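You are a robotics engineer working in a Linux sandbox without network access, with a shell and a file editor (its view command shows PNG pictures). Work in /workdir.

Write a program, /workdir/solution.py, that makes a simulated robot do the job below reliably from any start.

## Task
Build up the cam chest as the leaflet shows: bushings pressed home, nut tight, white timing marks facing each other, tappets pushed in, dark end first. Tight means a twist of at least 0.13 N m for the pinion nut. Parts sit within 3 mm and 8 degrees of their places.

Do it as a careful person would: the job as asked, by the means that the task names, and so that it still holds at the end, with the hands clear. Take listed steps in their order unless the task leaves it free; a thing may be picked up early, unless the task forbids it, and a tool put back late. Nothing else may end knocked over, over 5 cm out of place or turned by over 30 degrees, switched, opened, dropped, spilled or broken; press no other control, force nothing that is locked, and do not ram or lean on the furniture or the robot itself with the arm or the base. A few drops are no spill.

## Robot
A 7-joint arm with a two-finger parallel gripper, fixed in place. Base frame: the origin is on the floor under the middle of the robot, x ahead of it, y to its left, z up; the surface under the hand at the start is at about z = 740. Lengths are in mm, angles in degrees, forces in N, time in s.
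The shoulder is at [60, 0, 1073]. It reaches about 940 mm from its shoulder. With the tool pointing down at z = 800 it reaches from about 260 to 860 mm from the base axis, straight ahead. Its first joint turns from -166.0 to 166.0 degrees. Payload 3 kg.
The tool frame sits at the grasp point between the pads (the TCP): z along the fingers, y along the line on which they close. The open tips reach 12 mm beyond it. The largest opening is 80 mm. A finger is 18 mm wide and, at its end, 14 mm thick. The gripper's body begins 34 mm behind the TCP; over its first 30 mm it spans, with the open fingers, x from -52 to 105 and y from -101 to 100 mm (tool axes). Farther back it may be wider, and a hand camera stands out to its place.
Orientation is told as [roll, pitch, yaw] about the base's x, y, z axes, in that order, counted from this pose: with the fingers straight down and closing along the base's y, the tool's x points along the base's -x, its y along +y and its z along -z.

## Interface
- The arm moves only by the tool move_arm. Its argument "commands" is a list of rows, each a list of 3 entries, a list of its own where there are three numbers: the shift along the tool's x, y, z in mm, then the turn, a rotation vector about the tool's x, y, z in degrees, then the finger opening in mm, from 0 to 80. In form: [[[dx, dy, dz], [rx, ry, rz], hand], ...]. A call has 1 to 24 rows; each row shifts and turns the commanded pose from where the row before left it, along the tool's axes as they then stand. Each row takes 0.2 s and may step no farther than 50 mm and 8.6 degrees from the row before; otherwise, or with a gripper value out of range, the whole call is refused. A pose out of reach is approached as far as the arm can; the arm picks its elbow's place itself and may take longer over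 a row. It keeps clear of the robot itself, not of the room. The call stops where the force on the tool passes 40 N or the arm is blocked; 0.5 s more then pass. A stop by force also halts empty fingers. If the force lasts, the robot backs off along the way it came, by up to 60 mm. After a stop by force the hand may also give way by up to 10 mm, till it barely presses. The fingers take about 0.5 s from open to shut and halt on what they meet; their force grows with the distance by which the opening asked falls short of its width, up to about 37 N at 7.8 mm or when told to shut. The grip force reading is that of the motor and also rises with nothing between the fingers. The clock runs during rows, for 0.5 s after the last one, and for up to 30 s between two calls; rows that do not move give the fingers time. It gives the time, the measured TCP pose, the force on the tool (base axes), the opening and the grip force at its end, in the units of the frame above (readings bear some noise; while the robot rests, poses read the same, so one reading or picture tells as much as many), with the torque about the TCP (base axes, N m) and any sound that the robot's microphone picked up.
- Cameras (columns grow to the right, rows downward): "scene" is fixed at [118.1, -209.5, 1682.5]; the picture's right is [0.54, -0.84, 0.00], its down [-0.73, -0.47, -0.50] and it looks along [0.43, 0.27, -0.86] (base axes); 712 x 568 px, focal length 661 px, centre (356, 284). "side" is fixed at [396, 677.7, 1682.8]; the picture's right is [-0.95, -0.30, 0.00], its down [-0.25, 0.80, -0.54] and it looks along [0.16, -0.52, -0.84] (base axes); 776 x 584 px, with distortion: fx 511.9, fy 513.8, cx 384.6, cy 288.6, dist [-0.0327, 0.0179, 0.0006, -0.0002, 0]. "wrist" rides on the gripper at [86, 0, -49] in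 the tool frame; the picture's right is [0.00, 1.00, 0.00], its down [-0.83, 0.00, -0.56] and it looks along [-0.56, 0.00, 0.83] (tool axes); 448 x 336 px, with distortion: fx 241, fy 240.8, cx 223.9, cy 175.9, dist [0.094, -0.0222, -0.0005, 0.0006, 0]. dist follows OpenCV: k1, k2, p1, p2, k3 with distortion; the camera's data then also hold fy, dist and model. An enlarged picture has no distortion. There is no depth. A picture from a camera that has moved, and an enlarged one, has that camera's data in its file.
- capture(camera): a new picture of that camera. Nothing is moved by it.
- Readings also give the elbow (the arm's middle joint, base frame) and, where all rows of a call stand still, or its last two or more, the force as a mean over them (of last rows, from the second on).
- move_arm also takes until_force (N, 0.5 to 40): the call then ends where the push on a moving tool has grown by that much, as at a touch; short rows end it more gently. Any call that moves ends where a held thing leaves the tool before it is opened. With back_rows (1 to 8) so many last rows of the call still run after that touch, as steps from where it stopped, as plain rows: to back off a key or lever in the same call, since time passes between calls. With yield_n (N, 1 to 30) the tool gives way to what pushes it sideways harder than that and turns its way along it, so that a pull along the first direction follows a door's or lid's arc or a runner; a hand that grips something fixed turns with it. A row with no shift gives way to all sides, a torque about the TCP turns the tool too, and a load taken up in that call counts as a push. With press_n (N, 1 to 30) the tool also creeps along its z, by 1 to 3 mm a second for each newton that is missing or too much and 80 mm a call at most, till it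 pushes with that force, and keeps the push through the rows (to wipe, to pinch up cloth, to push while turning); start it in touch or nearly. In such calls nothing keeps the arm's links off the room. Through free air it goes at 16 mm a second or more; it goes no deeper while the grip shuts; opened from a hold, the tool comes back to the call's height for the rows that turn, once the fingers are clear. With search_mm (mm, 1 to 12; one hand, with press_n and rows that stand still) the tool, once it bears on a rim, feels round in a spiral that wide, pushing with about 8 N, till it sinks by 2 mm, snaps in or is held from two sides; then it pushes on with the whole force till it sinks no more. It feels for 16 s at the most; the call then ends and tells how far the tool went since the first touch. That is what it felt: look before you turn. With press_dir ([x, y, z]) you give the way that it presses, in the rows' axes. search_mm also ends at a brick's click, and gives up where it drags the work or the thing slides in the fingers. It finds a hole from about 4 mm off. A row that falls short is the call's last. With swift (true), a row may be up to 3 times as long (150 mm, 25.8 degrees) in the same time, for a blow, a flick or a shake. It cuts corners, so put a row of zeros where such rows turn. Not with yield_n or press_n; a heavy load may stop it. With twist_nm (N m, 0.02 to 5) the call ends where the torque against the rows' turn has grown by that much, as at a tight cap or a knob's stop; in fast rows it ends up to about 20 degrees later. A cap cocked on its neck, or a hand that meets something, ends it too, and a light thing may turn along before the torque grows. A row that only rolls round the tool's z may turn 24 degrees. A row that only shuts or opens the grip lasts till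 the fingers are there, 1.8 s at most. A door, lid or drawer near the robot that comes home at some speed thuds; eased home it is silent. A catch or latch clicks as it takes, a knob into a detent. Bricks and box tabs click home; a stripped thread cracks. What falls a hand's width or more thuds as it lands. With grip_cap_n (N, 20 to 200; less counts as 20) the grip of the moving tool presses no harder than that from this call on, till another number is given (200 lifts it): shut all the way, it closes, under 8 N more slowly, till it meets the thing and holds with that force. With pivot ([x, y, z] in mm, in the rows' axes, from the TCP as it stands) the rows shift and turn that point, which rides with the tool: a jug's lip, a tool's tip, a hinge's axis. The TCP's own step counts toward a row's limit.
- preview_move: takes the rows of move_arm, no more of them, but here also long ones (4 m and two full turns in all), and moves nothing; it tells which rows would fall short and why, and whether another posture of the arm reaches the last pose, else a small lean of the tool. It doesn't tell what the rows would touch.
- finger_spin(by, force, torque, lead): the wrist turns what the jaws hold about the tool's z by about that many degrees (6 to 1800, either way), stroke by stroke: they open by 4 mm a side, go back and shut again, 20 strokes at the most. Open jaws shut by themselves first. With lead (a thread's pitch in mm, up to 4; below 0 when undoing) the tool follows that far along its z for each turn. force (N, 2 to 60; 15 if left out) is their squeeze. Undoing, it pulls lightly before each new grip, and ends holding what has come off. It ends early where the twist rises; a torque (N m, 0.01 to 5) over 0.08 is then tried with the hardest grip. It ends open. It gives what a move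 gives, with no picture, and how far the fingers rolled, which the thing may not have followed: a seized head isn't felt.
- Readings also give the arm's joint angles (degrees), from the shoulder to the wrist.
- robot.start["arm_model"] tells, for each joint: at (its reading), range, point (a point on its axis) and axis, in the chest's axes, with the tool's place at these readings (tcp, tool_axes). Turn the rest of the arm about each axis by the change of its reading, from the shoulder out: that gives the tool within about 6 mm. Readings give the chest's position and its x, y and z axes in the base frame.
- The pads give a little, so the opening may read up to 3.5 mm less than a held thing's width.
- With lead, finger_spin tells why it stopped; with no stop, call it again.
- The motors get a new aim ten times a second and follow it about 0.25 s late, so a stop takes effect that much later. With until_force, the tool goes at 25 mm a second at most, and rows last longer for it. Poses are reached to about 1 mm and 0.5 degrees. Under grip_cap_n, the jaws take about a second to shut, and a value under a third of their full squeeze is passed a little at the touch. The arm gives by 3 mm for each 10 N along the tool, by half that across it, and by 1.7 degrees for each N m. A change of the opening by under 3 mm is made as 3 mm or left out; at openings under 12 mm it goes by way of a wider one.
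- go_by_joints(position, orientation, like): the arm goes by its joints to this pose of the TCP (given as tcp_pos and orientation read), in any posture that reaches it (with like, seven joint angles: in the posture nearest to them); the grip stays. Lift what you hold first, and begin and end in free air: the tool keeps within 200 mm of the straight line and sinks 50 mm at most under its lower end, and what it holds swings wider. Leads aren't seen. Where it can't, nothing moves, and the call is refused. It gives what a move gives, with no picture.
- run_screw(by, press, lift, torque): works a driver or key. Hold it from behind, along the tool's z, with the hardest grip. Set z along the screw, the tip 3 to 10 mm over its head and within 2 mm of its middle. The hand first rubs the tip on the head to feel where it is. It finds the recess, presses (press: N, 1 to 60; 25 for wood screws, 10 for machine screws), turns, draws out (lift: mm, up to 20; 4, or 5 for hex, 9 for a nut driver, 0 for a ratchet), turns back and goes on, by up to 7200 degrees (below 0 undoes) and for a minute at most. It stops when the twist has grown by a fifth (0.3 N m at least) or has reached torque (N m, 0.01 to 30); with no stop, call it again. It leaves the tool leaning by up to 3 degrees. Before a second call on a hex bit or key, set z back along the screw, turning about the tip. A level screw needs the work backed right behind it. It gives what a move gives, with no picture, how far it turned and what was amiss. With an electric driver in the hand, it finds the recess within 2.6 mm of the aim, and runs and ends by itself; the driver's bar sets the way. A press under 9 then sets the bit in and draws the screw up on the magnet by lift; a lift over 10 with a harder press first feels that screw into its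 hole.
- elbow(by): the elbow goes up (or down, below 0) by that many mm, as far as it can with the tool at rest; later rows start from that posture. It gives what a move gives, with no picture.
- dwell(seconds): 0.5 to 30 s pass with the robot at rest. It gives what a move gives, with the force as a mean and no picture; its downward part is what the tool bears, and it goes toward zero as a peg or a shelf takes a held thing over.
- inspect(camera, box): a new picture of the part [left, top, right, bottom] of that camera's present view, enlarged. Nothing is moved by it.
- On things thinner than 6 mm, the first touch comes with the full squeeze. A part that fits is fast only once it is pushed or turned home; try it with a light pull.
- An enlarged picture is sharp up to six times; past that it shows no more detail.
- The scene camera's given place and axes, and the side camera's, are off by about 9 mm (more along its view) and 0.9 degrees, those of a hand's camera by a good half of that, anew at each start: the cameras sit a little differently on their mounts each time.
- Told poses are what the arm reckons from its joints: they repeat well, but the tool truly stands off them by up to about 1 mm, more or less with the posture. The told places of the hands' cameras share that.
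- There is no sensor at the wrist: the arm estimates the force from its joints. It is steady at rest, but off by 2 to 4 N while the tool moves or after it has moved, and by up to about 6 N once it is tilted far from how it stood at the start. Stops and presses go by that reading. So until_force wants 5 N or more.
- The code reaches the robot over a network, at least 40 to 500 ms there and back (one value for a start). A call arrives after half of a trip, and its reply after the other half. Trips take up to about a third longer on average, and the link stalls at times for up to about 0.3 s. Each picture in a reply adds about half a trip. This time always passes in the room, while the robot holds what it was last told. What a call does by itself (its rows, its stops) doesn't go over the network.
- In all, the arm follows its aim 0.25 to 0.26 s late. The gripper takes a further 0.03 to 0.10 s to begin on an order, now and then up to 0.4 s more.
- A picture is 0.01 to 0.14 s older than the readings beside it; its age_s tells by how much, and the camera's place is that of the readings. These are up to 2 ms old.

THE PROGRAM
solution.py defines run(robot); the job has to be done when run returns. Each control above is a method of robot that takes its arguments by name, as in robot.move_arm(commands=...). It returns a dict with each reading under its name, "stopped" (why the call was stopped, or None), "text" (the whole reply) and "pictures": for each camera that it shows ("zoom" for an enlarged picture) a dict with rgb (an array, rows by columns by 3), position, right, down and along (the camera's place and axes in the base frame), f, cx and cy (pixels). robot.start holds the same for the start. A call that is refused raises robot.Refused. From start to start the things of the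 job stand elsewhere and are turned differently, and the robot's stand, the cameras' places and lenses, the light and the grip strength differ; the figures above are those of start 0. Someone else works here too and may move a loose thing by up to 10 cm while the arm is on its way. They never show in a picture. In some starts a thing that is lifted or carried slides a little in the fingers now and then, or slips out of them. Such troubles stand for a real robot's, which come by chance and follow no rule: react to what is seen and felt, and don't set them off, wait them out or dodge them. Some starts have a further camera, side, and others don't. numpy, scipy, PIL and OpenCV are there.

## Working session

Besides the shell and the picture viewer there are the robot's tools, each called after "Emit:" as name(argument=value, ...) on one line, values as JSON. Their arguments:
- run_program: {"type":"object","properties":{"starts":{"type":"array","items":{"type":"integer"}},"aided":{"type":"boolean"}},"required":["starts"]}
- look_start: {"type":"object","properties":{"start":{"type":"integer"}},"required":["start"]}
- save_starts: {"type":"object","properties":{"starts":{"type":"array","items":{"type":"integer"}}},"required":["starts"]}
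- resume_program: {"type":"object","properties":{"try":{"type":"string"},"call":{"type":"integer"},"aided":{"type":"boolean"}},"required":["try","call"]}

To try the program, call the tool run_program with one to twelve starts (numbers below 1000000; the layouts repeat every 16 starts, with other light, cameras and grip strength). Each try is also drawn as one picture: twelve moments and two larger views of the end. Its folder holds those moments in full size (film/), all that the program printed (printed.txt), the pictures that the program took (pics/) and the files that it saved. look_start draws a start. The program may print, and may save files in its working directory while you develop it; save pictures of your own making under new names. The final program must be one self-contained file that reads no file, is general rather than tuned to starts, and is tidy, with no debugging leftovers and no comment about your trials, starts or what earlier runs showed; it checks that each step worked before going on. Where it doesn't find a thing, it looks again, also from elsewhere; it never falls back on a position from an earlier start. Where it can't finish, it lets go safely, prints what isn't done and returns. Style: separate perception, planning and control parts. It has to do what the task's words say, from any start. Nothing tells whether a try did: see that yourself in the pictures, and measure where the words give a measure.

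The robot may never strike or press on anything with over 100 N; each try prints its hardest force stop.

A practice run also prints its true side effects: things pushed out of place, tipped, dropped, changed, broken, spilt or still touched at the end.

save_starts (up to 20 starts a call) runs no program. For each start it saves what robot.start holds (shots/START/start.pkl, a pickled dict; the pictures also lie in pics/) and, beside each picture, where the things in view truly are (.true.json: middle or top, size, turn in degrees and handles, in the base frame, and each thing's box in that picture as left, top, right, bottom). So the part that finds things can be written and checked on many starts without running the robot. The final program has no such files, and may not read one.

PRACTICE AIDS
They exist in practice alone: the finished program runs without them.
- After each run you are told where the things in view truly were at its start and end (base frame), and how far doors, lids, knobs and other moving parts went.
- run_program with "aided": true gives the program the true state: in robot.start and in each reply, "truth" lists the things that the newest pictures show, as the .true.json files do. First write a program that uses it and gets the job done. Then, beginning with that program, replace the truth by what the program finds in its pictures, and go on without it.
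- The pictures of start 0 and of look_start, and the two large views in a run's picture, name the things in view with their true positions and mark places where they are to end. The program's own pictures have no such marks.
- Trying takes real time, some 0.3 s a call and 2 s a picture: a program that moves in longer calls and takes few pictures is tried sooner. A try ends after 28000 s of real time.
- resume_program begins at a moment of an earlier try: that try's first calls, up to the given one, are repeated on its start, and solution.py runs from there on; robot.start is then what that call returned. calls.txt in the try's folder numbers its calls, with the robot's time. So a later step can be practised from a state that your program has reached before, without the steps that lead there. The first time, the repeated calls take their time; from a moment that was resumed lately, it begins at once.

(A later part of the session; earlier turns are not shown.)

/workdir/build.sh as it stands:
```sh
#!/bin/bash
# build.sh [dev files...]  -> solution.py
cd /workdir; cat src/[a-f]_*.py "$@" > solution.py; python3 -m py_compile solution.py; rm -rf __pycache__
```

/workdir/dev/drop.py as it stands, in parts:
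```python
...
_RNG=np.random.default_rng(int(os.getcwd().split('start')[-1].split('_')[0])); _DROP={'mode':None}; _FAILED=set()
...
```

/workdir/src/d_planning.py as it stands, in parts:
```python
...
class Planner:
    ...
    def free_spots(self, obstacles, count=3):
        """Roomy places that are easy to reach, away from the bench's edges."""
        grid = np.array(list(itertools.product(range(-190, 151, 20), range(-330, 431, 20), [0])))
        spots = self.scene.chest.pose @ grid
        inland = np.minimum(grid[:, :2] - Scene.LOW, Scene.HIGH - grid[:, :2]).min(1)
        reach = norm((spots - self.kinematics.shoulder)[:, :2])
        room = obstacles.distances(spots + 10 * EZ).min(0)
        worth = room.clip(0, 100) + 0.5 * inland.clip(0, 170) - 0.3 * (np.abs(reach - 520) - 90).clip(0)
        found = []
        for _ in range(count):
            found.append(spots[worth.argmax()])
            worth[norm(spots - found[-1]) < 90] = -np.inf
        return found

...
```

View /tmp/maps.png

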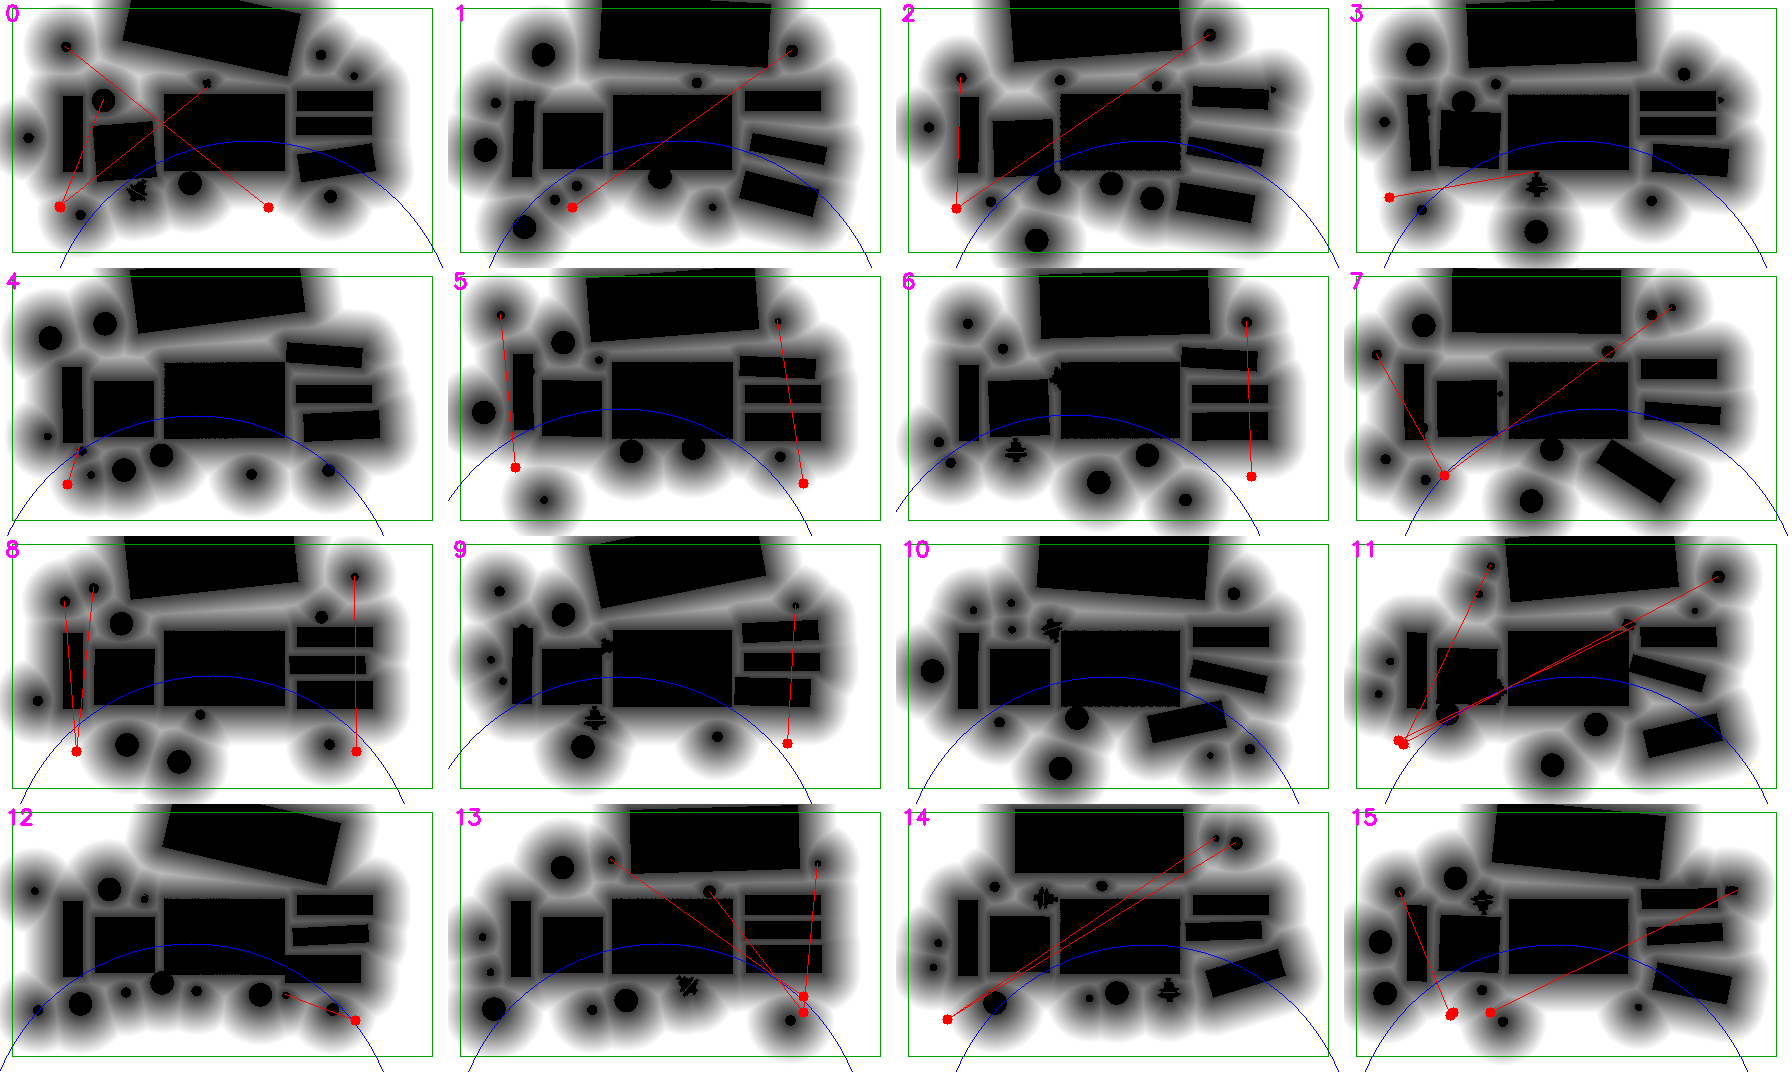

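```bash
cd /workdir; cat dev/drop.py; echo ------; cat dev/go_on.py; echo -----; cat dev/sum.sh dev/lg.sh dev/dr.sh
```

```text
# ---- dev drop harness ----
import os
_RNG=np.random.default_rng(int(os.getcwd().split('start')[-1].split('_')[0])); _DROP={'mode':None}; _FAILED=set()
_P={'bushing':.4,'worm':.7,'pinion':.9,'nut':.8,'gear':.45,'shim':.7,'tappet':.5}
_carry0,_do0=Fitter.carry,do_step
def _let(f,way):
    a=f.arm; w=min(80,a.opening+7)
    a.call('move_arm',commands=[[(way@a.aim.R).tolist(),[0,0,0],w]]*2); a.asked_opening=w; a.set_opening(0)
    print('DROP',f.move.part.kind.name,f.scene.chest.pose.local(f.held.middle).round()); _DROP['mode']=None
    raise Mishap('dropped')
def _carry(s,goal):
    if _DROP['mode']:
        a=s.arm; tool=goal.raised(25)@s.hold.inverse(); load=[s.hold@x.skin(10) for x in s.move.part.kind.solids]
        first,last,*_=s.planner.low_way(a.joints,a.aim,tool,round(a.opening),load)
        if _DROP['mode']=='rise': a.line(a.aim.towards(first,min(1,_RNG.random()*1.6))); _let(s,2*EZ)
        a.line(first); r=s.planner.route(a.joints,last,round(a.opening),load)
        if r:
            u=min(1,_RNG.random()*1.08); q=a.joints+(r[0][1]-a.joints)*(3*u*u-2*u**3); way=unit((r[0][0].p-a.pose.p)*(1,1,0))*80*u*(1-u)
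            a.jump(s.planner.kinematics.forward(q)[0],q); _let(s,way+3*EZ*(u<1))
    return _carry0(s,goal)
Fitter.carry=_carry
def do_step(step,scout,fitter):
    chain=step.name.split()[0] if ' ' in step.name else 'shaft'
    if chain in _FAILED: return print('SKIP',step.name)
    _DROP['mode']=_RNG.choice(['rise','transit'],p=[.3,.7]) if _RNG.random()<_P[step.kind.name.split()[-1]] else None
    try: _do0(step,scout,fitter)
    except Mishap as m:
        print('GAVE UP',step.name,m); _FAILED.add(chain); NEEDED[step.kind]-=scout.scene.missing(step.kind)
------

_do0=do_step
def do_step(step,scout,fitter):
    try: _do0(step,scout,fitter)
    except Mishap as m:
        if step.kind not in (SHIM,TAPPET): raise
        print('GAVE UP',step.name,m)
-----
#!/bin/bash
# mishaps of runs
for r in /workdir/runs/$1*; do echo "== $(basename $r) $(tail -1 $r/out.txt)"; grep -nv "^ \|^STEP\|^FINISHED\|^real" $r/out.txt | cut -c1-${2:-130}; grep -n "HOME False" $r/out.txt | cut -c1-130; done
#!/bin/bash
# lg.sh RUN from to
sed -n "$2,$3p" /workdir/runs/$1/out.txt | sed -E 's/ +/ /g; s/\[ /[/g; s/, /,/g; s/; the commanded pose.*//; s/clock:.*strokes: [0-9]+//; s/=the force on the tool cha.*//' | cut -c1-${4:-170}
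#!/bin/bash
for r in /workdir/runs/$1*; do echo "== $(basename $r) $(tail -1 $r/out.txt)"; python3 - $r/out.txt <<'P'
import sys,re
for blk in open(sys.argv[1]).read().split('STEP ')[1:]:
    L=blk.split('\n'); o=[]; bad=False
    for l in L[1:]:
        if l.startswith('DROP'): o.append('D'+re.sub(r'[ .]+',',',l[l.index('['):]).replace('[,','[').replace(',]',']')); bad=True
        elif l.startswith('  stock'): m=re.findall(r'\((.*?)\)',l.split('|')[0]); o.append('('+';'.join(m)+')' if m else '.')
        elif l.startswith('  plan'): o.append('NONE' if 'None' in l else ('f' if 'final' in l else 'DRAG' if 'DRAG' in l else 's')+'E'*('END' in l)+'k'*('skew' in l))
        elif l.startswith('GAVE'): o.append('GAVEUP'); bad=True
        elif l and not l.startswith((' ','SKIP','FINI','real','The cam')) and not l.endswith('dropped'): o.append('<'+l.split(': ')[-1].split(';')[0][-38:]+'>'); bad=True
    if bad: print(' ',L[0].split(' cpu')[0].replace(' cam',''),''.join(o).replace(' 0.',' .')[:420])
P
done
```

```bash
cd /workdir; md5sum solution.py; ls runs | tail -2; pgrep -af python | head
```

```text
a9f424343c21e787f8cfb1f384ee43cd  solution.py
033_start2034
033_start2035
```

```bash
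cd /workdir; cat runs/0{17,20,21,25,27}*/out.txt runs/0{26,29,33}*/printed.txt | grep -v "^ " | grep "left the tool\|slipped out" | sed -E 's/^(red|yellow|green|blue) //; s/: the arm was stopped//; s/stopped in row [0-9]+/row/; s/the held thing.*//' | sort | uniq -c; echo; cat runs/0{17,20,21,25,27}*/out.txt runs/0{26,29,33}*/printed.txt | grep -v "^ \|^STEP\|^FINI\|^real\|built up\|left the tool" | sed -E 's/^(red|yellow|green|blue) //; s/[0-9.]+ mm/N mm/; s/Not done.*//' | cut -c1-110 | sort | uniq -c | sort -rn | head -40; ls -d runs/0{17,20,21,25,27,26,29,33}* | wc -l
```

```text
      1 While backing out, the arm was stopped: 
      2 While backing out, the arm was stopped: row: 
      8 bushing: 
     16 bushing: row: 
      4 cam gear: 
     11 cam gear: row: 
      1 nut: 
      1 nut: row: 
      5 pinion: 
      6 pinion: row: 
      8 shim: 
      5 shim: row: 
      1 worm: 
      3 worm: row: 

     22 bushing: the bushing isn't where it was
     10 shim: the fingers met something on the way to the shim
      7 cam gear: the green cam gear isn't where it was
      4 worm: the worm isn't where it was
      3 pinion: the pinion isn't where it was
      2 cam gear: the blue cam gear isn't where it was
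      2 bushing: the bushing sits badly in the fingers
      2 bushing: the bushing doesn't go in
      2 REFUSED the robot refused a move: it found no way there; nothing moved [ 27.   6.   4. 157. -45.   1.  46.] [ 
      2 REFUSED the robot refused a move: it found no way there; nothing moved [  35.   72.   -6.   55.   -9.   14. -1
      1 worm: the arm was stopped: the force on the tool passed its limit at 51 N (the readings are from after the sto
      1 tappet: the tappet isn't where it was
      1 nut: the fingers shut to N mm on the nut
      1 cam gear: the yellow cam gear sits badly in the fingers
      1 cam gear: the yellow cam gear isn't where it was
      1 cam gear: the red cam gear isn't where it was
      1 cam gear: the red cam gear doesn't go in
      1 cam gear: the green cam gear doesn't go in
      1 cam gear: the blue cam gear sits badly in the fingers
      1 bushing: the fingers met something on the way to the bushing
      1 Stopped, as the cam chest can't be seen. 
      1 Stopped, as the blue shim has been tried too often. 
      1 Stopped, as the blue bushing has been tried too often. 
      1 Stopped, as no yellow cam gear can be found. 
      1 Stopped, as no shim can be reached. 
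      1 Stopped, as no shim can be found. 
      1 Stopped, as no nut can be reached. 
      1 Stopped, as no blue cam gear can be found. 
      1 REFUSED the robot refused a move: it found no way there; nothing moved [102. -17.  -1. 137.  -0.  72.   0.] [1
      1 REFUSED the robot refused a move: it found no way there; nothing moved [-99. -17.   3. 137.   1.  72.  -1.] [1
      1 REFUSED the robot refused a move: it found no way there; nothing moved [-92.  -5.  -4. 124.  -0.  72.   0.] [1
      1 REFUSED the robot refused a move: it found no way there; nothing moved [ 87. -17.   1. 137.   0.  72.   0.] [1
      1 REFUSED the robot refused a move: it found no way there; nothing moved [ 59. -16.   3. 137.   1.  72.  -1.] [1
      1 REFUSED the robot refused a move: it found no way there; nothing moved [ 30.  16.   1. 140.  34.  41.  34.] [ 
      1 REFUSED the robot refused a move: it found no way there; nothing moved [ 24.  17.   8. 138.  28.  42.  33.] [ 
      1 REFUSED the robot refused a move: it found no way there; nothing moved [ 24.  16.   7. 140.  32.  41.  35.] [ 
      1 REFUSED the robot refused a move: it found no way there; nothing moved [ 23.  53.  -6.  66. -20.  88.  34.] [ 
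      1 REFUSED the robot refused a move: it found no way there; nothing moved [ 23.  53.  -5.  66. -20.  89.  34.] [ 
      1 REFUSED the robot refused a move: it found no way there; nothing moved [ 22.  53.  -4.  66. -20.  89.  34.] [ 
      1 REFUSED the robot refused a move: it found no way there; nothing moved [ 15. -18.   6. 161.  38.  37.  99.] [ 
94
```

```bash
cd /workdir; cp -r src dev/bak/src_ctx13a; python3 - <<'EOF'
p='src/d_planning.py'; s=open(p).read()
s=s.replace("worth = room.clip(0, 100) + 0.5 * inland.clip(0, 170)","worth = room.clip(0, 75) + 0.5 * inland.clip(0, 170)")
open(p,'w').write(s)
p='dev/drop.py'; s=open(p).read()
s=s.replace("_P={'bushing':.4,'worm':.7,'pinion':.9,'nut':.8,'gear':.45,'shim':.7,'tappet':.5}","_P={'bushing':.45,'worm':.6,'pinion':.9,'nut':.5,'gear':.7,'shim':.7,'tappet':.1}")
s=s.replace("p=[.3,.7]","p=[.4,.6]").replace("u=min(1,_RNG.random()*1.08)","u=_RNG.random()*.85")
open(p,'w').write(s)
EOF
cd dev; mkdir -p oldmoves; cp moves*.pkl oldmoves/; cat two.sh; time ./two.sh "t43.py 0 1 2 3 4 5 6 7" "t43.py 8 9 10 11 12 13 14 15" | tr '\n' ';'; python3 t64.py | cut -c1-250
```

```text
#!/bin/bash
# two.sh "args1" "args2"
cd /workdir/dev; (OMP_NUM_THREADS=1 timeout 570 python3 -u $1 > /tmp/a.txt 2>&1 &  OMP_NUM_THREADS=1 timeout 570 python3 -u $2 > /tmp/b.txt 2>&1; wait); cat /tmp/a.txt /tmp/b.txt | sed -E 's/ +/ /g; s/\[ /[/g' | cut -c1-${3:-200}
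0 22 42;1 20 18;2 21 23;3 20 17;4 20 18;5 21 28;6 20 18;7 21 25;8 22 36;9 20 21;10 19 15;11 23 24;12 20 18;13 22 26;14 21 18;15 22 32;0 22 yaw -0 [580.  70. 740.] [('green bushi', 'bush', 75, [-146, 392], 25), ('blue bushin', 'gree', 0, [-150, 390], 0), ('blue bushin', 'bush', 0, [-150, -10], 0)]
1 20 yaw -0 [580.  20. 740.] [('pinion', 'pini', 0, [-150, 210], 0)]
2 21 yaw -0 [580.  70. 740.] [('blue bushin', 'bush', 0, [-150, 390], 0), ('pinion', 'pini', 0, [-150, 390], 0)]
3 20 yaw -0 [580.  19. 740.] [('yellow cam ', 'yell', 59, [-119, 410], 59)]
4 20 yaw -45 [ 390. -431.  739.] [('blue bushin', 'bush', 75, [-171, 351], 10)]
5 21 yaw -0 [ 581. -130.  740.] [('blue bushin', 'bush', 0, [-130, 370], 0), ('nut', 'nut', 0, [-150, -250], 0)]
6 20 yaw -45 [ 353. -466.  740.] [('worm', 'worm', 0, [-150, -330], 0)]
7 21 yaw -0 [580.  70. 740.] [('blue bushin', 'bush', 0, [-150, 270], 0), ('nut', 'nut', 0, [-150, 270], 0)]
8 22 yaw 0 [580. -30. 740.] [('green bushi', 'bush', 0, [-150, 350], 0), ('blue bushin', 'bush', 0, [-150, 350], 0), ('nut', 'nut', 0, [-150, -330], 0)]
9 20 yaw -0 [ 580. -130.  740.] [('nut', 'nut', 0, [-150, -270], 0)]
10 19 yaw 0 [580. -29. 740.] []
11 23 yaw -0 [580.  20. 740.] [('blue bushin', 'bush', 0, [-150, 390], 0), ('worm', 'worm', 90, [-142, 403], 90), ('worm', 'worm', 90, [-151, 391], 5), ('pinion', 'pini', 0, [-150, 390], 0)]
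12 20 yaw -0 [580. -80. 740.] [('nut', 'nut', 0, [-170, -330], 0)]
13 22 yaw -0 [580. -31. 740.] [('blue bushin', 'bush', 0, [-150, 350], 0), ('pinion', 'pini', 0, [-150, -330], 0), ('nut', 'nut', 0, [-150, -330], 0)]
14 21 yaw 0 [581.  71. 740.] [('pinion', 'pini', 0, [-150, 170], 0), ('nut', 'nut', 0, [-150, 410], 0)]
15 22 yaw -0 [580. -30. 740.] [('blue bushin', 'bush', 180, [-180, 350], 104), ('blue bushin', 'bush', 78, [-173, 350], 17), ('worm', 'worm', 89, [-174, 350], 14)]
real	3m12.575s
user	6m9.940s
sys	0m0.297s
```

```bash
cd /workdir; ./build.sh dev/drop.py dev/dbg.py; md5sum solution.py
```

```text
b3bf2cba24f6c3215d3f6d2f3d4b63a3  solution.py
```

Emit:
run_program(starts=[133,134,135,136,137,138,139,140,141,142], aided=true)

```text
start 133: the program ran to its end; ended at 1672 s after 837 calls; force stops 0; side effects: none; picture: runs/034_start133/film.png
truly, at the start (base frame, mm): red cam gear middle [745.0, 143.0, 776.0], turned -107.0 degrees; yellow cam gear middle [570.0, 341.0, 776.0], turned -158.0 degrees; green cam gear middle [473.0, -27.0, 776.0], turned 81.0 degrees; blue cam gear middle [481.0, -182.0, 776.0], turned 76.0 degrees; oil pump worm middle [459.0, -400.0, 755.0], turned 122.0 degrees; pinion gear middle [680.0, -439.0, 753.0], turned 141.0 degrees; tappet middle [535.0, -336.0, 768.0], turned -90.0 degrees; brass shim middle [616.0, -336.0, 757.0], turned -90.0 degrees; tappet middle [535.0, -382.0, 768.0], turned -90.0 degrees; brass shim middle [616.0, -382.0, 757.0], turned -90.0 degrees; tappet middle [535.0, -428.0, 768.0], turned -90.0 degrees; brass shim middle [616.0, -428.0, 757.0], turned -90.0 degrees; tappet middle [535.0, -474.0, 768.0], turned -90.0 degrees; brass shim middle [616.0, -474.0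, 757.0], turned -90.0 degrees; bronze bushing middle [700.0, 54.0, 750.0], turned 33.0 degrees; bronze bushing middle [673.0, 227.0, 758.0], turned -22.0 degrees
truly, at the end (base frame, mm): red cam gear middle [602.0, -51.0, 807.0], turned -91.0 degrees; yellow cam gear middle [580.0, -102.0, 807.0], turned -88.0 degrees; green cam gear middle [580.0, -158.0, 807.0], turned -91.0 degrees; blue cam gear middle [602.0, -209.0, 807.0], turned -90.0 degrees; oil pump worm middle [576.0, -187.0, 793.0], turned -137.0 degrees; pinion gear middle [680.0, -439.0, 753.0], turned 141.0 degrees; tappet middle [561.0, -34.0, 797.0], turned 67.0 degrees; brass shim middle [601.0, -51.0, 823.0], turned -110.0 degrees; tappet middle [540.0, -85.0, 797.0], turned -113.0 degrees; brass shim middle [580.0, -103.0, 823.0], turned -150.0 degrees; tappet middle [540.0, -174.0, 797.0], turned -68.0 degrees; brass shim middle [581.0, -158.0, 823.0], turned 9.0 degrees; tappet middle [535.0, -475.0, 768.0], turned -90.0 degrees; brass shim middle [624.0, -234.0, 781.0], turned -86.0 degrees; bronze bushing middle [580.0, -102.0, 778.0], turned -176.0 degrees; bronze bushing middle [580.0, -158.0, 778.0], turned -63.0 degrees

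start 134: the program ran to its end; ended at 1812 s after 868 calls; force stops 0; side effects: none; picture: runs/034_start134/film.png
truly, at the start (base frame, mm): red cam gear middle [517.0, -409.0, 772.0], turned -73.0 degrees; yellow cam gear middle [465.0, -209.0, 763.0], turned 73.0 degrees; green cam gear middle [261.0, -298.0, 776.0], turned 148.0 degrees; blue cam gear middle [223.0, -431.0, 776.0], turned 88.0 degrees; oil pump worm middle [283.0, -842.0, 755.0], turned -133.0 degrees; pinion gear middle [77.0, -419.0, 745.0], turned -140.0 degrees; tappet middle [176.0, -581.0, 768.0], turned -135.0 degrees; brass shim middle [233.0, -638.0, 757.0], turned -135.0 degrees; tappet middle [144.0, -613.0, 768.0], turned -135.0 degrees; brass shim middle [201.0, -670.0, 757.0], turned -135.0 degrees; tappet middle [111.0, -646.0, 768.0], turned -135.0 degrees; brass shim middle [168.0, -703.0, 757.0], turned -135.0 degrees; tappet middle [78.0, -678.0, 768.0], turned -135.0 degrees; brass shim middle [136.0, -735.0, 757.0], turned -135.0 degrees; bronze bushing middle [615.0, -86.0, 750.0], turned -38.0 degrees; bronze bushing middle [667.0, -365.0, 750.0], turned -22.0 degrees
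truly, at the end (base frame, mm): red cam gear middle [425.0, -426.0, 807.0], turned -134.0 degrees; yellow cam gear middle [373.0, -447.0, 807.0], turned -135.0 degrees; green cam gear middle [334.0, -486.0, 807.0], turned -135.0 degrees; blue cam gear middle [313.0, -538.0, 807.0], turned -135.0 degrees; oil pump worm middle [397.0, -481.0, 795.0], turned -174.0 degrees; pinion gear middle [398.0, -482.0, 816.0], turned -136.0 degrees; tappet middle [408.0, -385.0, 797.0], turned -157.0 degrees; brass shim middle [334.0, -486.0, 823.0], turned -138.0 degrees; tappet middle [357.0, -407.0, 797.0], turned -158.0 degrees; brass shim middle [425.0, -426.0, 823.0], turned -145.0 degrees; tappet middle [294.0, -470.0, 797.0], turned -112.0 degrees; brass shim middle [373.0, -448.0, 823.0], turned 89.0 degrees; tappet middle [272.0, -521.0, 797.0], turned -113.0 degrees; brass shim middle [313.0, -538.0, 823.0], turned 99.0 degrees; bronze bushing middle [373.0, -447.0, 778.0], turned 155.0 degrees; bronze bushing middle [334.0, -486.0, 778.0], turned -98.0 degrees

start 135: the program ran to its end; ended at 1507 s after 859 calls; force stops 0; side effects: none; picture: runs/034_start135/film.png
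truly, at the start (base frame, mm): red cam gear middle [478.0, 112.0, 776.0], turned -174.0 degrees; yellow cam gear middle [349.0, 163.0, 776.0], turned -79.0 degrees; green cam gear middle [616.0, 241.0, 781.0], turned -39.0 degrees; blue cam gear middle [788.0, 432.0, 776.0], turned -32.0 degrees; oil pump worm middle [814.0, -140.0, 755.0], turned 110.0 degrees; pinion gear middle [721.0, -30.0, 745.0], turned -173.0 degrees; tappet middle [460.0, -41.0, 768.0], turned -123.0 degrees; brass shim middle [573.0, -146.0, 757.0], turned -94.0 degrees; tappet middle [435.0, -79.0, 768.0], turned -123.0 degrees; brass shim middle [569.0, -192.0, 757.0], turned -94.0 degrees; tappet middle [411.0, -118.0, 768.0], turned -123.0 degrees; brass shim middle [566.0, -238.0, 757.0], turned -94.0 degrees; tappet middle [386.0, -157.0, 768.0], turned -123.0 degrees; brass shim middle [562.0, -284.0, 757.0], turned -94.0 degrees; bronze bushing middle [453.0, 527.0, 750.0], turned 85.0 degrees; bronze bushing middle [531.0, 433.0, 758.0], turned -159.0 degrees
truly, at the end (base frame, mm): red cam gear middle [602.0, 149.0, 807.0], turned -89.0 degrees; yellow cam gear middle [580.0, 98.0, 807.0], turned -90.0 degrees; green cam gear middle [580.0, 42.0, 807.0], turned -90.0 degrees; blue cam gear middle [602.0, -9.0, 807.0], turned -91.0 degrees; oil pump worm middle [621.0, 91.0, 795.0], turned 160.0 degrees; pinion gear middle [621.0, 90.0, 816.0], turned -90.0 degrees; tappet middle [561.0, -26.0, 797.0], turned -68.0 degrees; brass shim middle [601.0, 149.0, 823.0], turned -99.0 degrees; tappet middle [540.0, 25.0, 797.0], turned -68.0 degrees; brass shim middle [580.0, 98.0, 823.0], turned -49.0 degrees; tappet middle [540.0, 115.0, 797.0], turned -113.0 degrees; brass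 shim middle [580.0, 42.0, 823.0], turned -174.0 degrees; tappet middle [561.0, 166.0, 797.0], turned -113.0 degrees; brass shim middle [601.0, -9.0, 823.0], turned 19.0 degrees; bronze bushing middle [580.0, 98.0, 778.0], turned 175.0 degrees; bronze bushing middle [580.0, 42.0, 778.0], turned -155.0 degrees

start 136: the program ran to its end; ended at 2149 s after 1019 calls; force stops 0; side effects: none; picture: runs/034_start136/film.png
truly, at the start (base frame, mm): red cam gear middle [620.0, 175.0, 781.0], turned -50.0 degrees; yellow cam gear middle [712.0, 228.0, 776.0], turned -166.0 degrees; green cam gear middle [409.0, 213.0, 776.0], turned 146.0 degrees; blue cam gear middle [367.0, 84.0, 776.0], turned 47.0 degrees; oil pump worm middle [410.0, -293.0, 755.0], turned -163.0 degrees; pinion gear middle [728.0, -273.0, 745.0], turned 54.0 degrees; tappet middle [535.0, -236.0, 768.0], turned -90.0 degrees; brass shim middle [608.0, -218.0, 757.0], turned -90.0 degrees; tappet middle [535.0, -282.0, 768.0], turned -90.0 degrees; brass shim middle [608.0, -264.0, 757.0], turned -90.0 degrees; tappet middle [535.0, -328.0, 768.0], turned -90.0 degrees; brass shim middle [608.0, -310.0, 757.0], turned -90.0 degrees; tappet middle [535.0, -374.0, 768.0], turned -90.0 degrees; brass shim middle [609.0, -356.0, 757.0], turned -90.0 degrees; bronze bushing middle [519.0, 437.0, 750.0], turned 84.0 degrees; bronze bushing middle [800.0, 297.0, 750.0], turned -83.0 degrees
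truly, at the end (base frame, mm): red cam gear middle [602.0, 49.0, 807.0], turned -90.0 degrees; yellow cam gear middle [580.0, -2.0, 807.0], turned -90.0 degrees; green cam gear middle [580.0, -58.0, 807.0], turned -91.0 degrees; blue cam gear middle [602.0, -109.0, 807.0], turned -91.0 degrees; oil pump worm middle [621.0, -9.0, 795.0], turned -39.0 degrees; pinion gear middle [621.0, -9.0, 816.0], turned -90.0 degrees; tappet middle [561.0, 66.0, 797.0], turned -112.0 degrees; brass shim middle [583.0, -289.0, 747.0], turned 163.0 degrees; tappet middle [540.0, 14.0, 797.0], turned -113.0 degrees; brass shim middle [602.0, 49.0, 823.0], turned -100.0 degrees; tappet middle [535.0, -329.0, 768.0], turned -90.0 degrees; brass shim middle [610.0, -142.0, 781.0], turned -129.0 degrees; tappet middle [535.0, -375.0, 768.0], turned -90.0 degrees; brass shim middle [580.0, -3.0, 823.0], turned -50.0 degrees; bronze bushing middle [580.0, -2.0, 778.0], turned -42.0 degrees; bronze bushing middle [601.0, -109.0, 778.0], turned 20.0 degrees

start 137: the program ran to its end; ended at 1836 s after 1073 calls; force stops 0; side effects: none; picture: runs/034_start137/film.png
truly, at the start (base frame, mm): red cam gear middle [655.0, 32.0, 772.0], turned 151.0 degrees; yellow cam gear middle [477.0, 64.0, 763.0], turned 97.0 degrees; green cam gear middle [734.0, 142.0, 776.0], turned 139.0 degrees; blue cam gear middle [404.0, 94.0, 776.0], turned 103.0 degrees; oil pump worm middle [429.0, -243.0, 755.0], turned -17.0 degrees; pinion gear middle [698.0, -311.0, 753.0], turned 148.0 degrees; tappet middle [543.0, -311.0, 768.0], turned -91.0 degrees; brass shim middle [616.0, -336.0, 757.0], turned -90.0 degrees; tappet middle [542.0, -357.0, 768.0], turned -91.0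 degrees; brass shim middle [616.0, -382.0, 757.0], turned -90.0 degrees; tappet middle [540.0, -403.0, 768.0], turned -91.0 degrees; brass shim middle [616.0, -428.0, 757.0], turned -90.0 degrees; tappet middle [539.0, -449.0, 768.0], turned -91.0 degrees; brass shim middle [616.0, -474.0, 757.0], turned -90.0 degrees; bronze bushing middle [568.0, 293.0, 750.0], turned -9.0 degrees; bronze bushing middle [697.0, 244.0, 758.0], turned 75.0 degrees
truly, at the end (base frame, mm): red cam gear middle [602.0, -51.0, 807.0], turned -90.0 degrees; yellow cam gear middle [580.0, -102.0, 807.0], turned -91.0 degrees; green cam gear middle [580.0, -158.0, 807.0], turned -90.0 degrees; blue cam gear middle [602.0, -209.0, 807.0], turned -90.0 degrees; oil pump worm middle [621.0, -109.0, 795.0], turned 134.0 degrees; pinion gear middle [621.0, -109.0, 816.0], turned -90.0 degrees; tappet middle [540.0, -174.0, 797.0], turned -67.0 degrees; brass shim middle [601.0, -50.0, 823.0], turned -99.0 degrees; tappet middle [561.0, -34.0, 797.0], turned -112.0 degrees; brass shim middle [581.0, -102.0, 823.0], turned 110.0 degrees; tappet middle [540.0, -86.0, 797.0], turned -112.0 degrees; brass shim middle [580.0, -158.0, 823.0], turned -90.0 degrees; tappet middle [561.0, -226.0, 797.0], turned -67.0 degrees; brass shim middle [601.0, -209.0, 823.0], turned 63.0 degrees; bronze bushing middle [601.0, -51.0, 778.0], turned -5.0 degrees; bronze bushing middle [580.0, -102.0, 778.0], turned 76.0 degrees

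start 138: the program ran to its end; ended at 1666 s after 932 calls; force stops 0; side effects: none; picture: runs/034_start138/film.png
truly, at the start (base frame, mm): red cam gear middle [476.0, 79.0, 776.0], turned 164.0 degrees; yellow cam gear middle [693.0, 139.0, 763.0], turned 121.0 degrees; green cam gear middle [350.0, 120.0, 776.0], turned 98.0 degrees; blue cam gear middle [594.0, 440.0, 776.0], turned 40.0 degrees; oil pump worm middle [398.0, -354.0, 755.0], turned 123.0 degrees; pinion gear middle [787.0, -314.0, 745.0], turned 80.0 degrees; tappet middle [452.0, -129.0, 768.0], turned -78.0 degrees; brass shim middle [595.0, -234.0, 757.0], turned -103.0 degrees; tappet middle [462.0, -174.0, 768.0], turned -78.0 degrees; brass shim middle [585.0, -278.0, 757.0], turned -103.0 degrees; tappet middle [472.0, -219.0, 768.0], turned -78.0 degrees; brass shim middle [575.0, -323.0, 757.0], turned -103.0 degrees; tappet middle [481.0, -264.0, 768.0], turned -78.0 degrees; brass shim middle [564.0, -368.0, 757.0], turned -103.0 degrees; bronze bushing middle [697.0, 241.0, 750.0], turned 126.0 degrees; bronze bushing middle [465.0, 272.0, 750.0], turned 19.0 degrees
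truly, at the end (base frame, mm): red cam gear middle [602.0, 49.0, 807.0], turned -90.0 degrees; yellow cam gear middle [580.0, -2.0, 807.0], turned -91.0 degrees; green cam gear middle [580.0, -58.0, 807.0], turned -90.0 degrees; blue cam gear middle [602.0, -109.0, 807.0], turned -91.0 degrees; oil pump worm middle [621.0, -9.0, 795.0], turned -153.0 degrees; pinion gear middle [622.0, -10.0, 816.0], turned -90.0 degrees; tappet middle [561.0, 66.0, 797.0], turned -113.0 degrees; brass shim middle [602.0, 49.0, 823.0], turned -80.0 degrees; tappet middle [540.0, 14.0, 797.0], turned -113.0 degrees; brass shim middle [580.0, -2.0, 823.0], turned 105.0 degrees; tappet middle [540.0, -75.0, 797.0], turned -67.0 degrees; brass shim middle [581.0, -58.0, 823.0], turned -173.0 degrees; tappet middle [561.0, -126.0, 797.0], turned -68.0 degrees; brass shim middle [602.0, -110.0, 823.0], turned 19.0 degrees; bronze bushing middle [580.0, -2.0, 778.0], turned -31.0 degrees; bronze bushing middle [601.0, 49.0, 778.0], turned 152.0 degrees

start 139: the program ran to its end; ended at 1803 s after 1076 calls; force stops 0; side effects: none; picture: runs/034_start139/film.png
truly, at the start (base frame, mm): red cam gear middle [544.0, 194.0, 774.0], turned 166.0 degrees; yellow cam gear middle [487.0, 322.0, 776.0], turned 81.0 degrees; green cam gear middle [359.0, 60.0, 776.0], turned -67.0 degrees; blue cam gear middle [460.0, -49.0, 776.0], turned -150.0 degrees; oil pump worm middle [710.0, -131.0, 753.0], turned -25.0 degrees; pinion gear middle [828.0, -355.0, 745.0], turned -84.0 degrees; tappet middle [416.0, -198.0, 768.0], turned -77.0 degrees; brass shim middle [607.0, -161.0, 757.0], turned -106.0 degrees; tappet middle [427.0, -243.0, 768.0], turned -77.0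 degrees; brass shim middle [594.0, -205.0, 757.0], turned -106.0 degrees; tappet middle [437.0, -288.0, 768.0], turned -77.0 degrees; brass shim middle [582.0, -249.0, 757.0], turned -106.0 degrees; tappet middle [448.0, -333.0, 768.0], turned -77.0 degrees; brass shim middle [569.0, -294.0, 757.0], turned -106.0 degrees; bronze bushing middle [536.0, 495.0, 750.0], turned -65.0 degrees; bronze bushing middle [856.0, 213.0, 750.0], turned -150.0 degrees
truly, at the end (base frame, mm): red cam gear middle [602.0, 99.0, 807.0], turned -91.0 degrees; yellow cam gear middle [580.0, 48.0, 807.0], turned -90.0 degrees; green cam gear middle [580.0, -8.0, 807.0], turned -90.0 degrees; blue cam gear middle [602.0, -59.0, 807.0], turned -90.0 degrees; oil pump worm middle [621.0, 41.0, 795.0], turned -12.0 degrees; pinion gear middle [622.0, 40.0, 816.0], turned -90.0 degrees; tappet middle [540.0, -24.0, 797.0], turned 113.0 degrees; brass shim middle [602.0, 100.0, 823.0], turned -100.0 degrees; tappet middle [561.0, -76.0, 797.0], turned -68.0 degrees; brass shim middle [580.0, 47.0, 823.0], turned 130.0 degrees; tappet middle [561.0, 116.0, 797.0], turned -113.0 degrees; brass shim middle [580.0, -8.0, 823.0], turned -85.0 degrees; tappet middle [540.0, 64.0, 797.0], turned -113.0 degrees; brass shim middle [601.0, -59.0, 823.0], turned -156.0 degrees; bronze bushing middle [601.0, 99.0, 778.0], turned -64.0 degrees; bronze bushing middle [601.0, -59.0, 778.0], turned -85.0 degrees

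start 140: the program ran to its end; ended at 1739 s after 1052 calls; force stops 0; side effects: none; picture: runs/034_start140/film.png
truly, at the start (base frame, mm): red cam gear middle [484.0, 76.0, 776.0], turned -37.0 degrees; yellow cam gear middle [431.0, 280.0, 776.0], turned -10.0 degrees; green cam gear middle [718.0, 208.0, 776.0], turned -101.0 degrees; blue cam gear middle [454.0, -170.0, 776.0], turned 86.0 degrees; oil pump worm middle [464.0, -10.0, 755.0], turned 19.0 degrees; pinion gear middle [418.0, -351.0, 745.0], turned 4.0 degrees; tappet middle [518.0, -256.0, 768.0], turned -90.0 degrees; brass shim middle [600.0, -277.0, 757.0], turned -87.0 degrees; tappet middle [518.0, -302.0, 768.0], turned -90.0 degrees; brass shim middle [602.0, -323.0, 757.0], turned -87.0 degrees; tappet middle [519.0, -348.0, 768.0], turned -90.0 degrees; brass shim middle [604.0, -368.0, 757.0], turned -87.0 degrees; tappet middle [519.0, -394.0, 768.0], turned -90.0 degrees; brass shim middle [607.0, -414.0, 757.0], turned -87.0 degrees; bronze bushing middle [460.0, 167.0, 750.0], turned -125.0 degrees; bronze bushing middle [693.0, 120.0, 750.0], turned 10.0 degrees
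truly, at the end (base frame, mm): red cam gear middle [602.0, -1.0, 807.0], turned -90.0 degrees; yellow cam gear middle [580.0, -52.0, 807.0], turned -91.0 degrees; green cam gear middle [580.0, -108.0, 807.0], turned -89.0 degrees; blue cam gear middle [602.0, -159.0, 807.0], turned -91.0 degrees; oil pump worm middle [621.0, -59.0, 795.0], turned -161.0 degrees; pinion gear middle [621.0, -60.0, 816.0], turned -90.0 degrees; tappet middle [561.0, 16.0, 797.0], turned -112.0 degrees; brass shim middle [601.0, -159.0, 823.0], turned -50.0 degrees; tappet middle [540.0, -35.0, 797.0], turned -112.0 degrees; brass shim middle [601.0, -1.0, 823.0], turned -100.0 degrees; tappet middle [540.0, -124.0, 797.0], turned -67.0 degrees; brass shim middle [580.0, -108.0, 823.0], turned 125.0 degrees; tappet middle [561.0, -176.0, 797.0], turned -67.0 degrees; brass shim middle [580.0, -52.0, 823.0], turned -49.0 degrees; bronze bushing middle [601.0, -1.0, 778.0], turned -135.0 degrees; bronze bushing middle [580.0, -108.0, 778.0], turned -80.0 degrees

start 141: the program ran to its end; ended at 1431 s after 890 calls; force stops 0; side effects: none; picture: runs/034_start141/film.png
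truly, at the start (base frame, mm): red cam gear middle [440.0, 86.0, 776.0], turned -97.0 degrees; yellow cam gear middle [772.0, 245.0, 776.0], turned -155.0 degrees; green cam gear middle [419.0, 417.0, 776.0], turned 147.0 degrees; blue cam gear middle [480.0, -66.0, 763.0], turned 138.0 degrees; oil pump worm middle [390.0, -325.0, 755.0], turned -4.0 degrees; pinion gear middle [712.0, -123.0, 745.0], turned -86.0 degrees; tappet middle [543.0, -240.0, 768.0], turned -90.0 degrees; brass shim middle [616.0, -236.0, 757.0], turned -90.0 degrees; tappet middle [543.0, -286.0, 768.0], turned -90.0 degrees; brass shim middle [616.0, -282.0, 757.0], turned -90.0 degrees; tappet middle [543.0, -332.0, 768.0], turned -90.0 degrees; brass shim middle [616.0, -328.0, 757.0], turned -90.0 degrees; tappet middle [543.0, -378.0, 768.0], turned -90.0 degrees; brass shim middle [616.0, -374.0, 757.0], turned -90.0 degrees; bronze bushing middle [416.0, 171.0, 750.0], turned 165.0 degrees; bronze bushing middle [599.0, 445.0, 750.0], turned -4.0 degrees
truly, at the end (base frame, mm): red cam gear middle [602.0, 49.0, 807.0], turned -90.0 degrees; yellow cam gear middle [580.0, -2.0, 807.0], turned -89.0 degrees; green cam gear middle [580.0, -58.0, 807.0], turned -89.0 degrees; blue cam gear middle [602.0, -109.0, 807.0], turned -90.0 degrees; oil pump worm middle [621.0, -10.0, 795.0], turned 140.0 degrees; pinion gear middle [621.0, -9.0, 816.0], turned -90.0 degrees; tappet middle [561.0, 66.0, 797.0], turned -112.0 degrees; brass shim middle [601.0, 49.0, 823.0], turned -89.0 degrees; tappet middle [540.0, 15.0, 797.0], turned -113.0 degrees; brass shim middle [602.0, -109.0, 823.0], turned -26.0 degrees; tappet middle [540.0, -74.0, 797.0], turned -68.0 degrees; brass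 shim middle [580.0, -2.0, 823.0], turned -49.0 degrees; tappet middle [561.0, -126.0, 797.0], turned -68.0 degrees; brass shim middle [580.0, -57.0, 823.0], turned -169.0 degrees; bronze bushing middle [601.0, 49.0, 778.0], turned -35.0 degrees; bronze bushing middle [580.0, -58.0, 778.0], turned -73.0 degrees

start 142: the program ran to its end; ended at 2527 s after 1195 calls; force stops 0; side effects: cc cam1 on the floor; picture: runs/034_start142/film.png
truly, at the start (base frame, mm): red cam gear middle [695.0, 256.0, 763.0], turned -27.0 degrees; yellow cam gear middle [433.0, 383.0, 776.0], turned 139.0 degrees; green cam gear middle [459.0, 79.0, 776.0], turned -171.0 degrees; blue cam gear middle [466.0, -52.0, 763.0], turned 164.0 degrees; oil pump worm middle [724.0, 114.0, 755.0], turned 81.0 degrees; pinion gear middle [833.0, -219.0, 745.0], turned 125.0 degrees; tappet middle [488.0, -176.0, 768.0], turned -73.0 degrees; brass shim middle [611.0, -119.0, 757.0], turned -88.0 degrees; tappet middle [502.0, -220.0, 768.0], turned -73.0 degrees; brass shim middle [613.0, -165.0, 757.0], turned -88.0 degrees; tappet middle [515.0, -264.0, 768.0], turned -73.0 degrees; brass shim middle [614.0, -211.0, 757.0], turned -88.0 degrees; tappet middle [528.0, -308.0, 768.0], turned -73.0 degrees; brass shim middle [616.0, -257.0, 757.0], turned -88.0 degrees; bronze bushing middle [583.0, 524.0, 750.0], turned -116.0 degrees; bronze bushing middle [445.0, 147.0, 750.0], turned -64.0 degrees
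truly, at the end (base frame, mm): red cam gear middle [684.0, 624.0, 24.0], turned 60.0 degrees; yellow cam gear middle [580.0, 98.0, 807.0], turned -90.0 degrees; green cam gear middle [580.0, 42.0, 807.0], turned -90.0 degrees; blue cam gear middle [602.0, -9.0, 807.0], turned -89.0 degrees; oil pump worm middle [621.0, 91.0, 795.0], turned -128.0 degrees; pinion gear middle [621.0, 91.0, 816.0], turned -90.0 degrees; tappet middle [540.0, 114.0, 797.0], turned -113.0 degrees; brass shim middle [581.0, 98.0, 823.0], turned 151.0 degrees; tappet middle [540.0, 26.0, 797.0], turned -67.0 degrees; brass shim middle [581.0, 43.0, 823.0], turned -90.0 degrees; tappet middle [561.0, -26.0, 797.0], turned -68.0 degrees; brass shim middle [602.0, -9.0, 823.0], turned 20.0 degrees; tappet middle [528.0, -308.0, 768.0], turned -73.0 degrees; brass shim middle [616.0, -257.0, 757.0], turned -88.0 degrees; bronze bushing middle [580.0, 42.0, 778.0], turned 163.0 degrees; bronze bushing middle [601.0, 149.0, 778.0], turned -54.0 degrees
```

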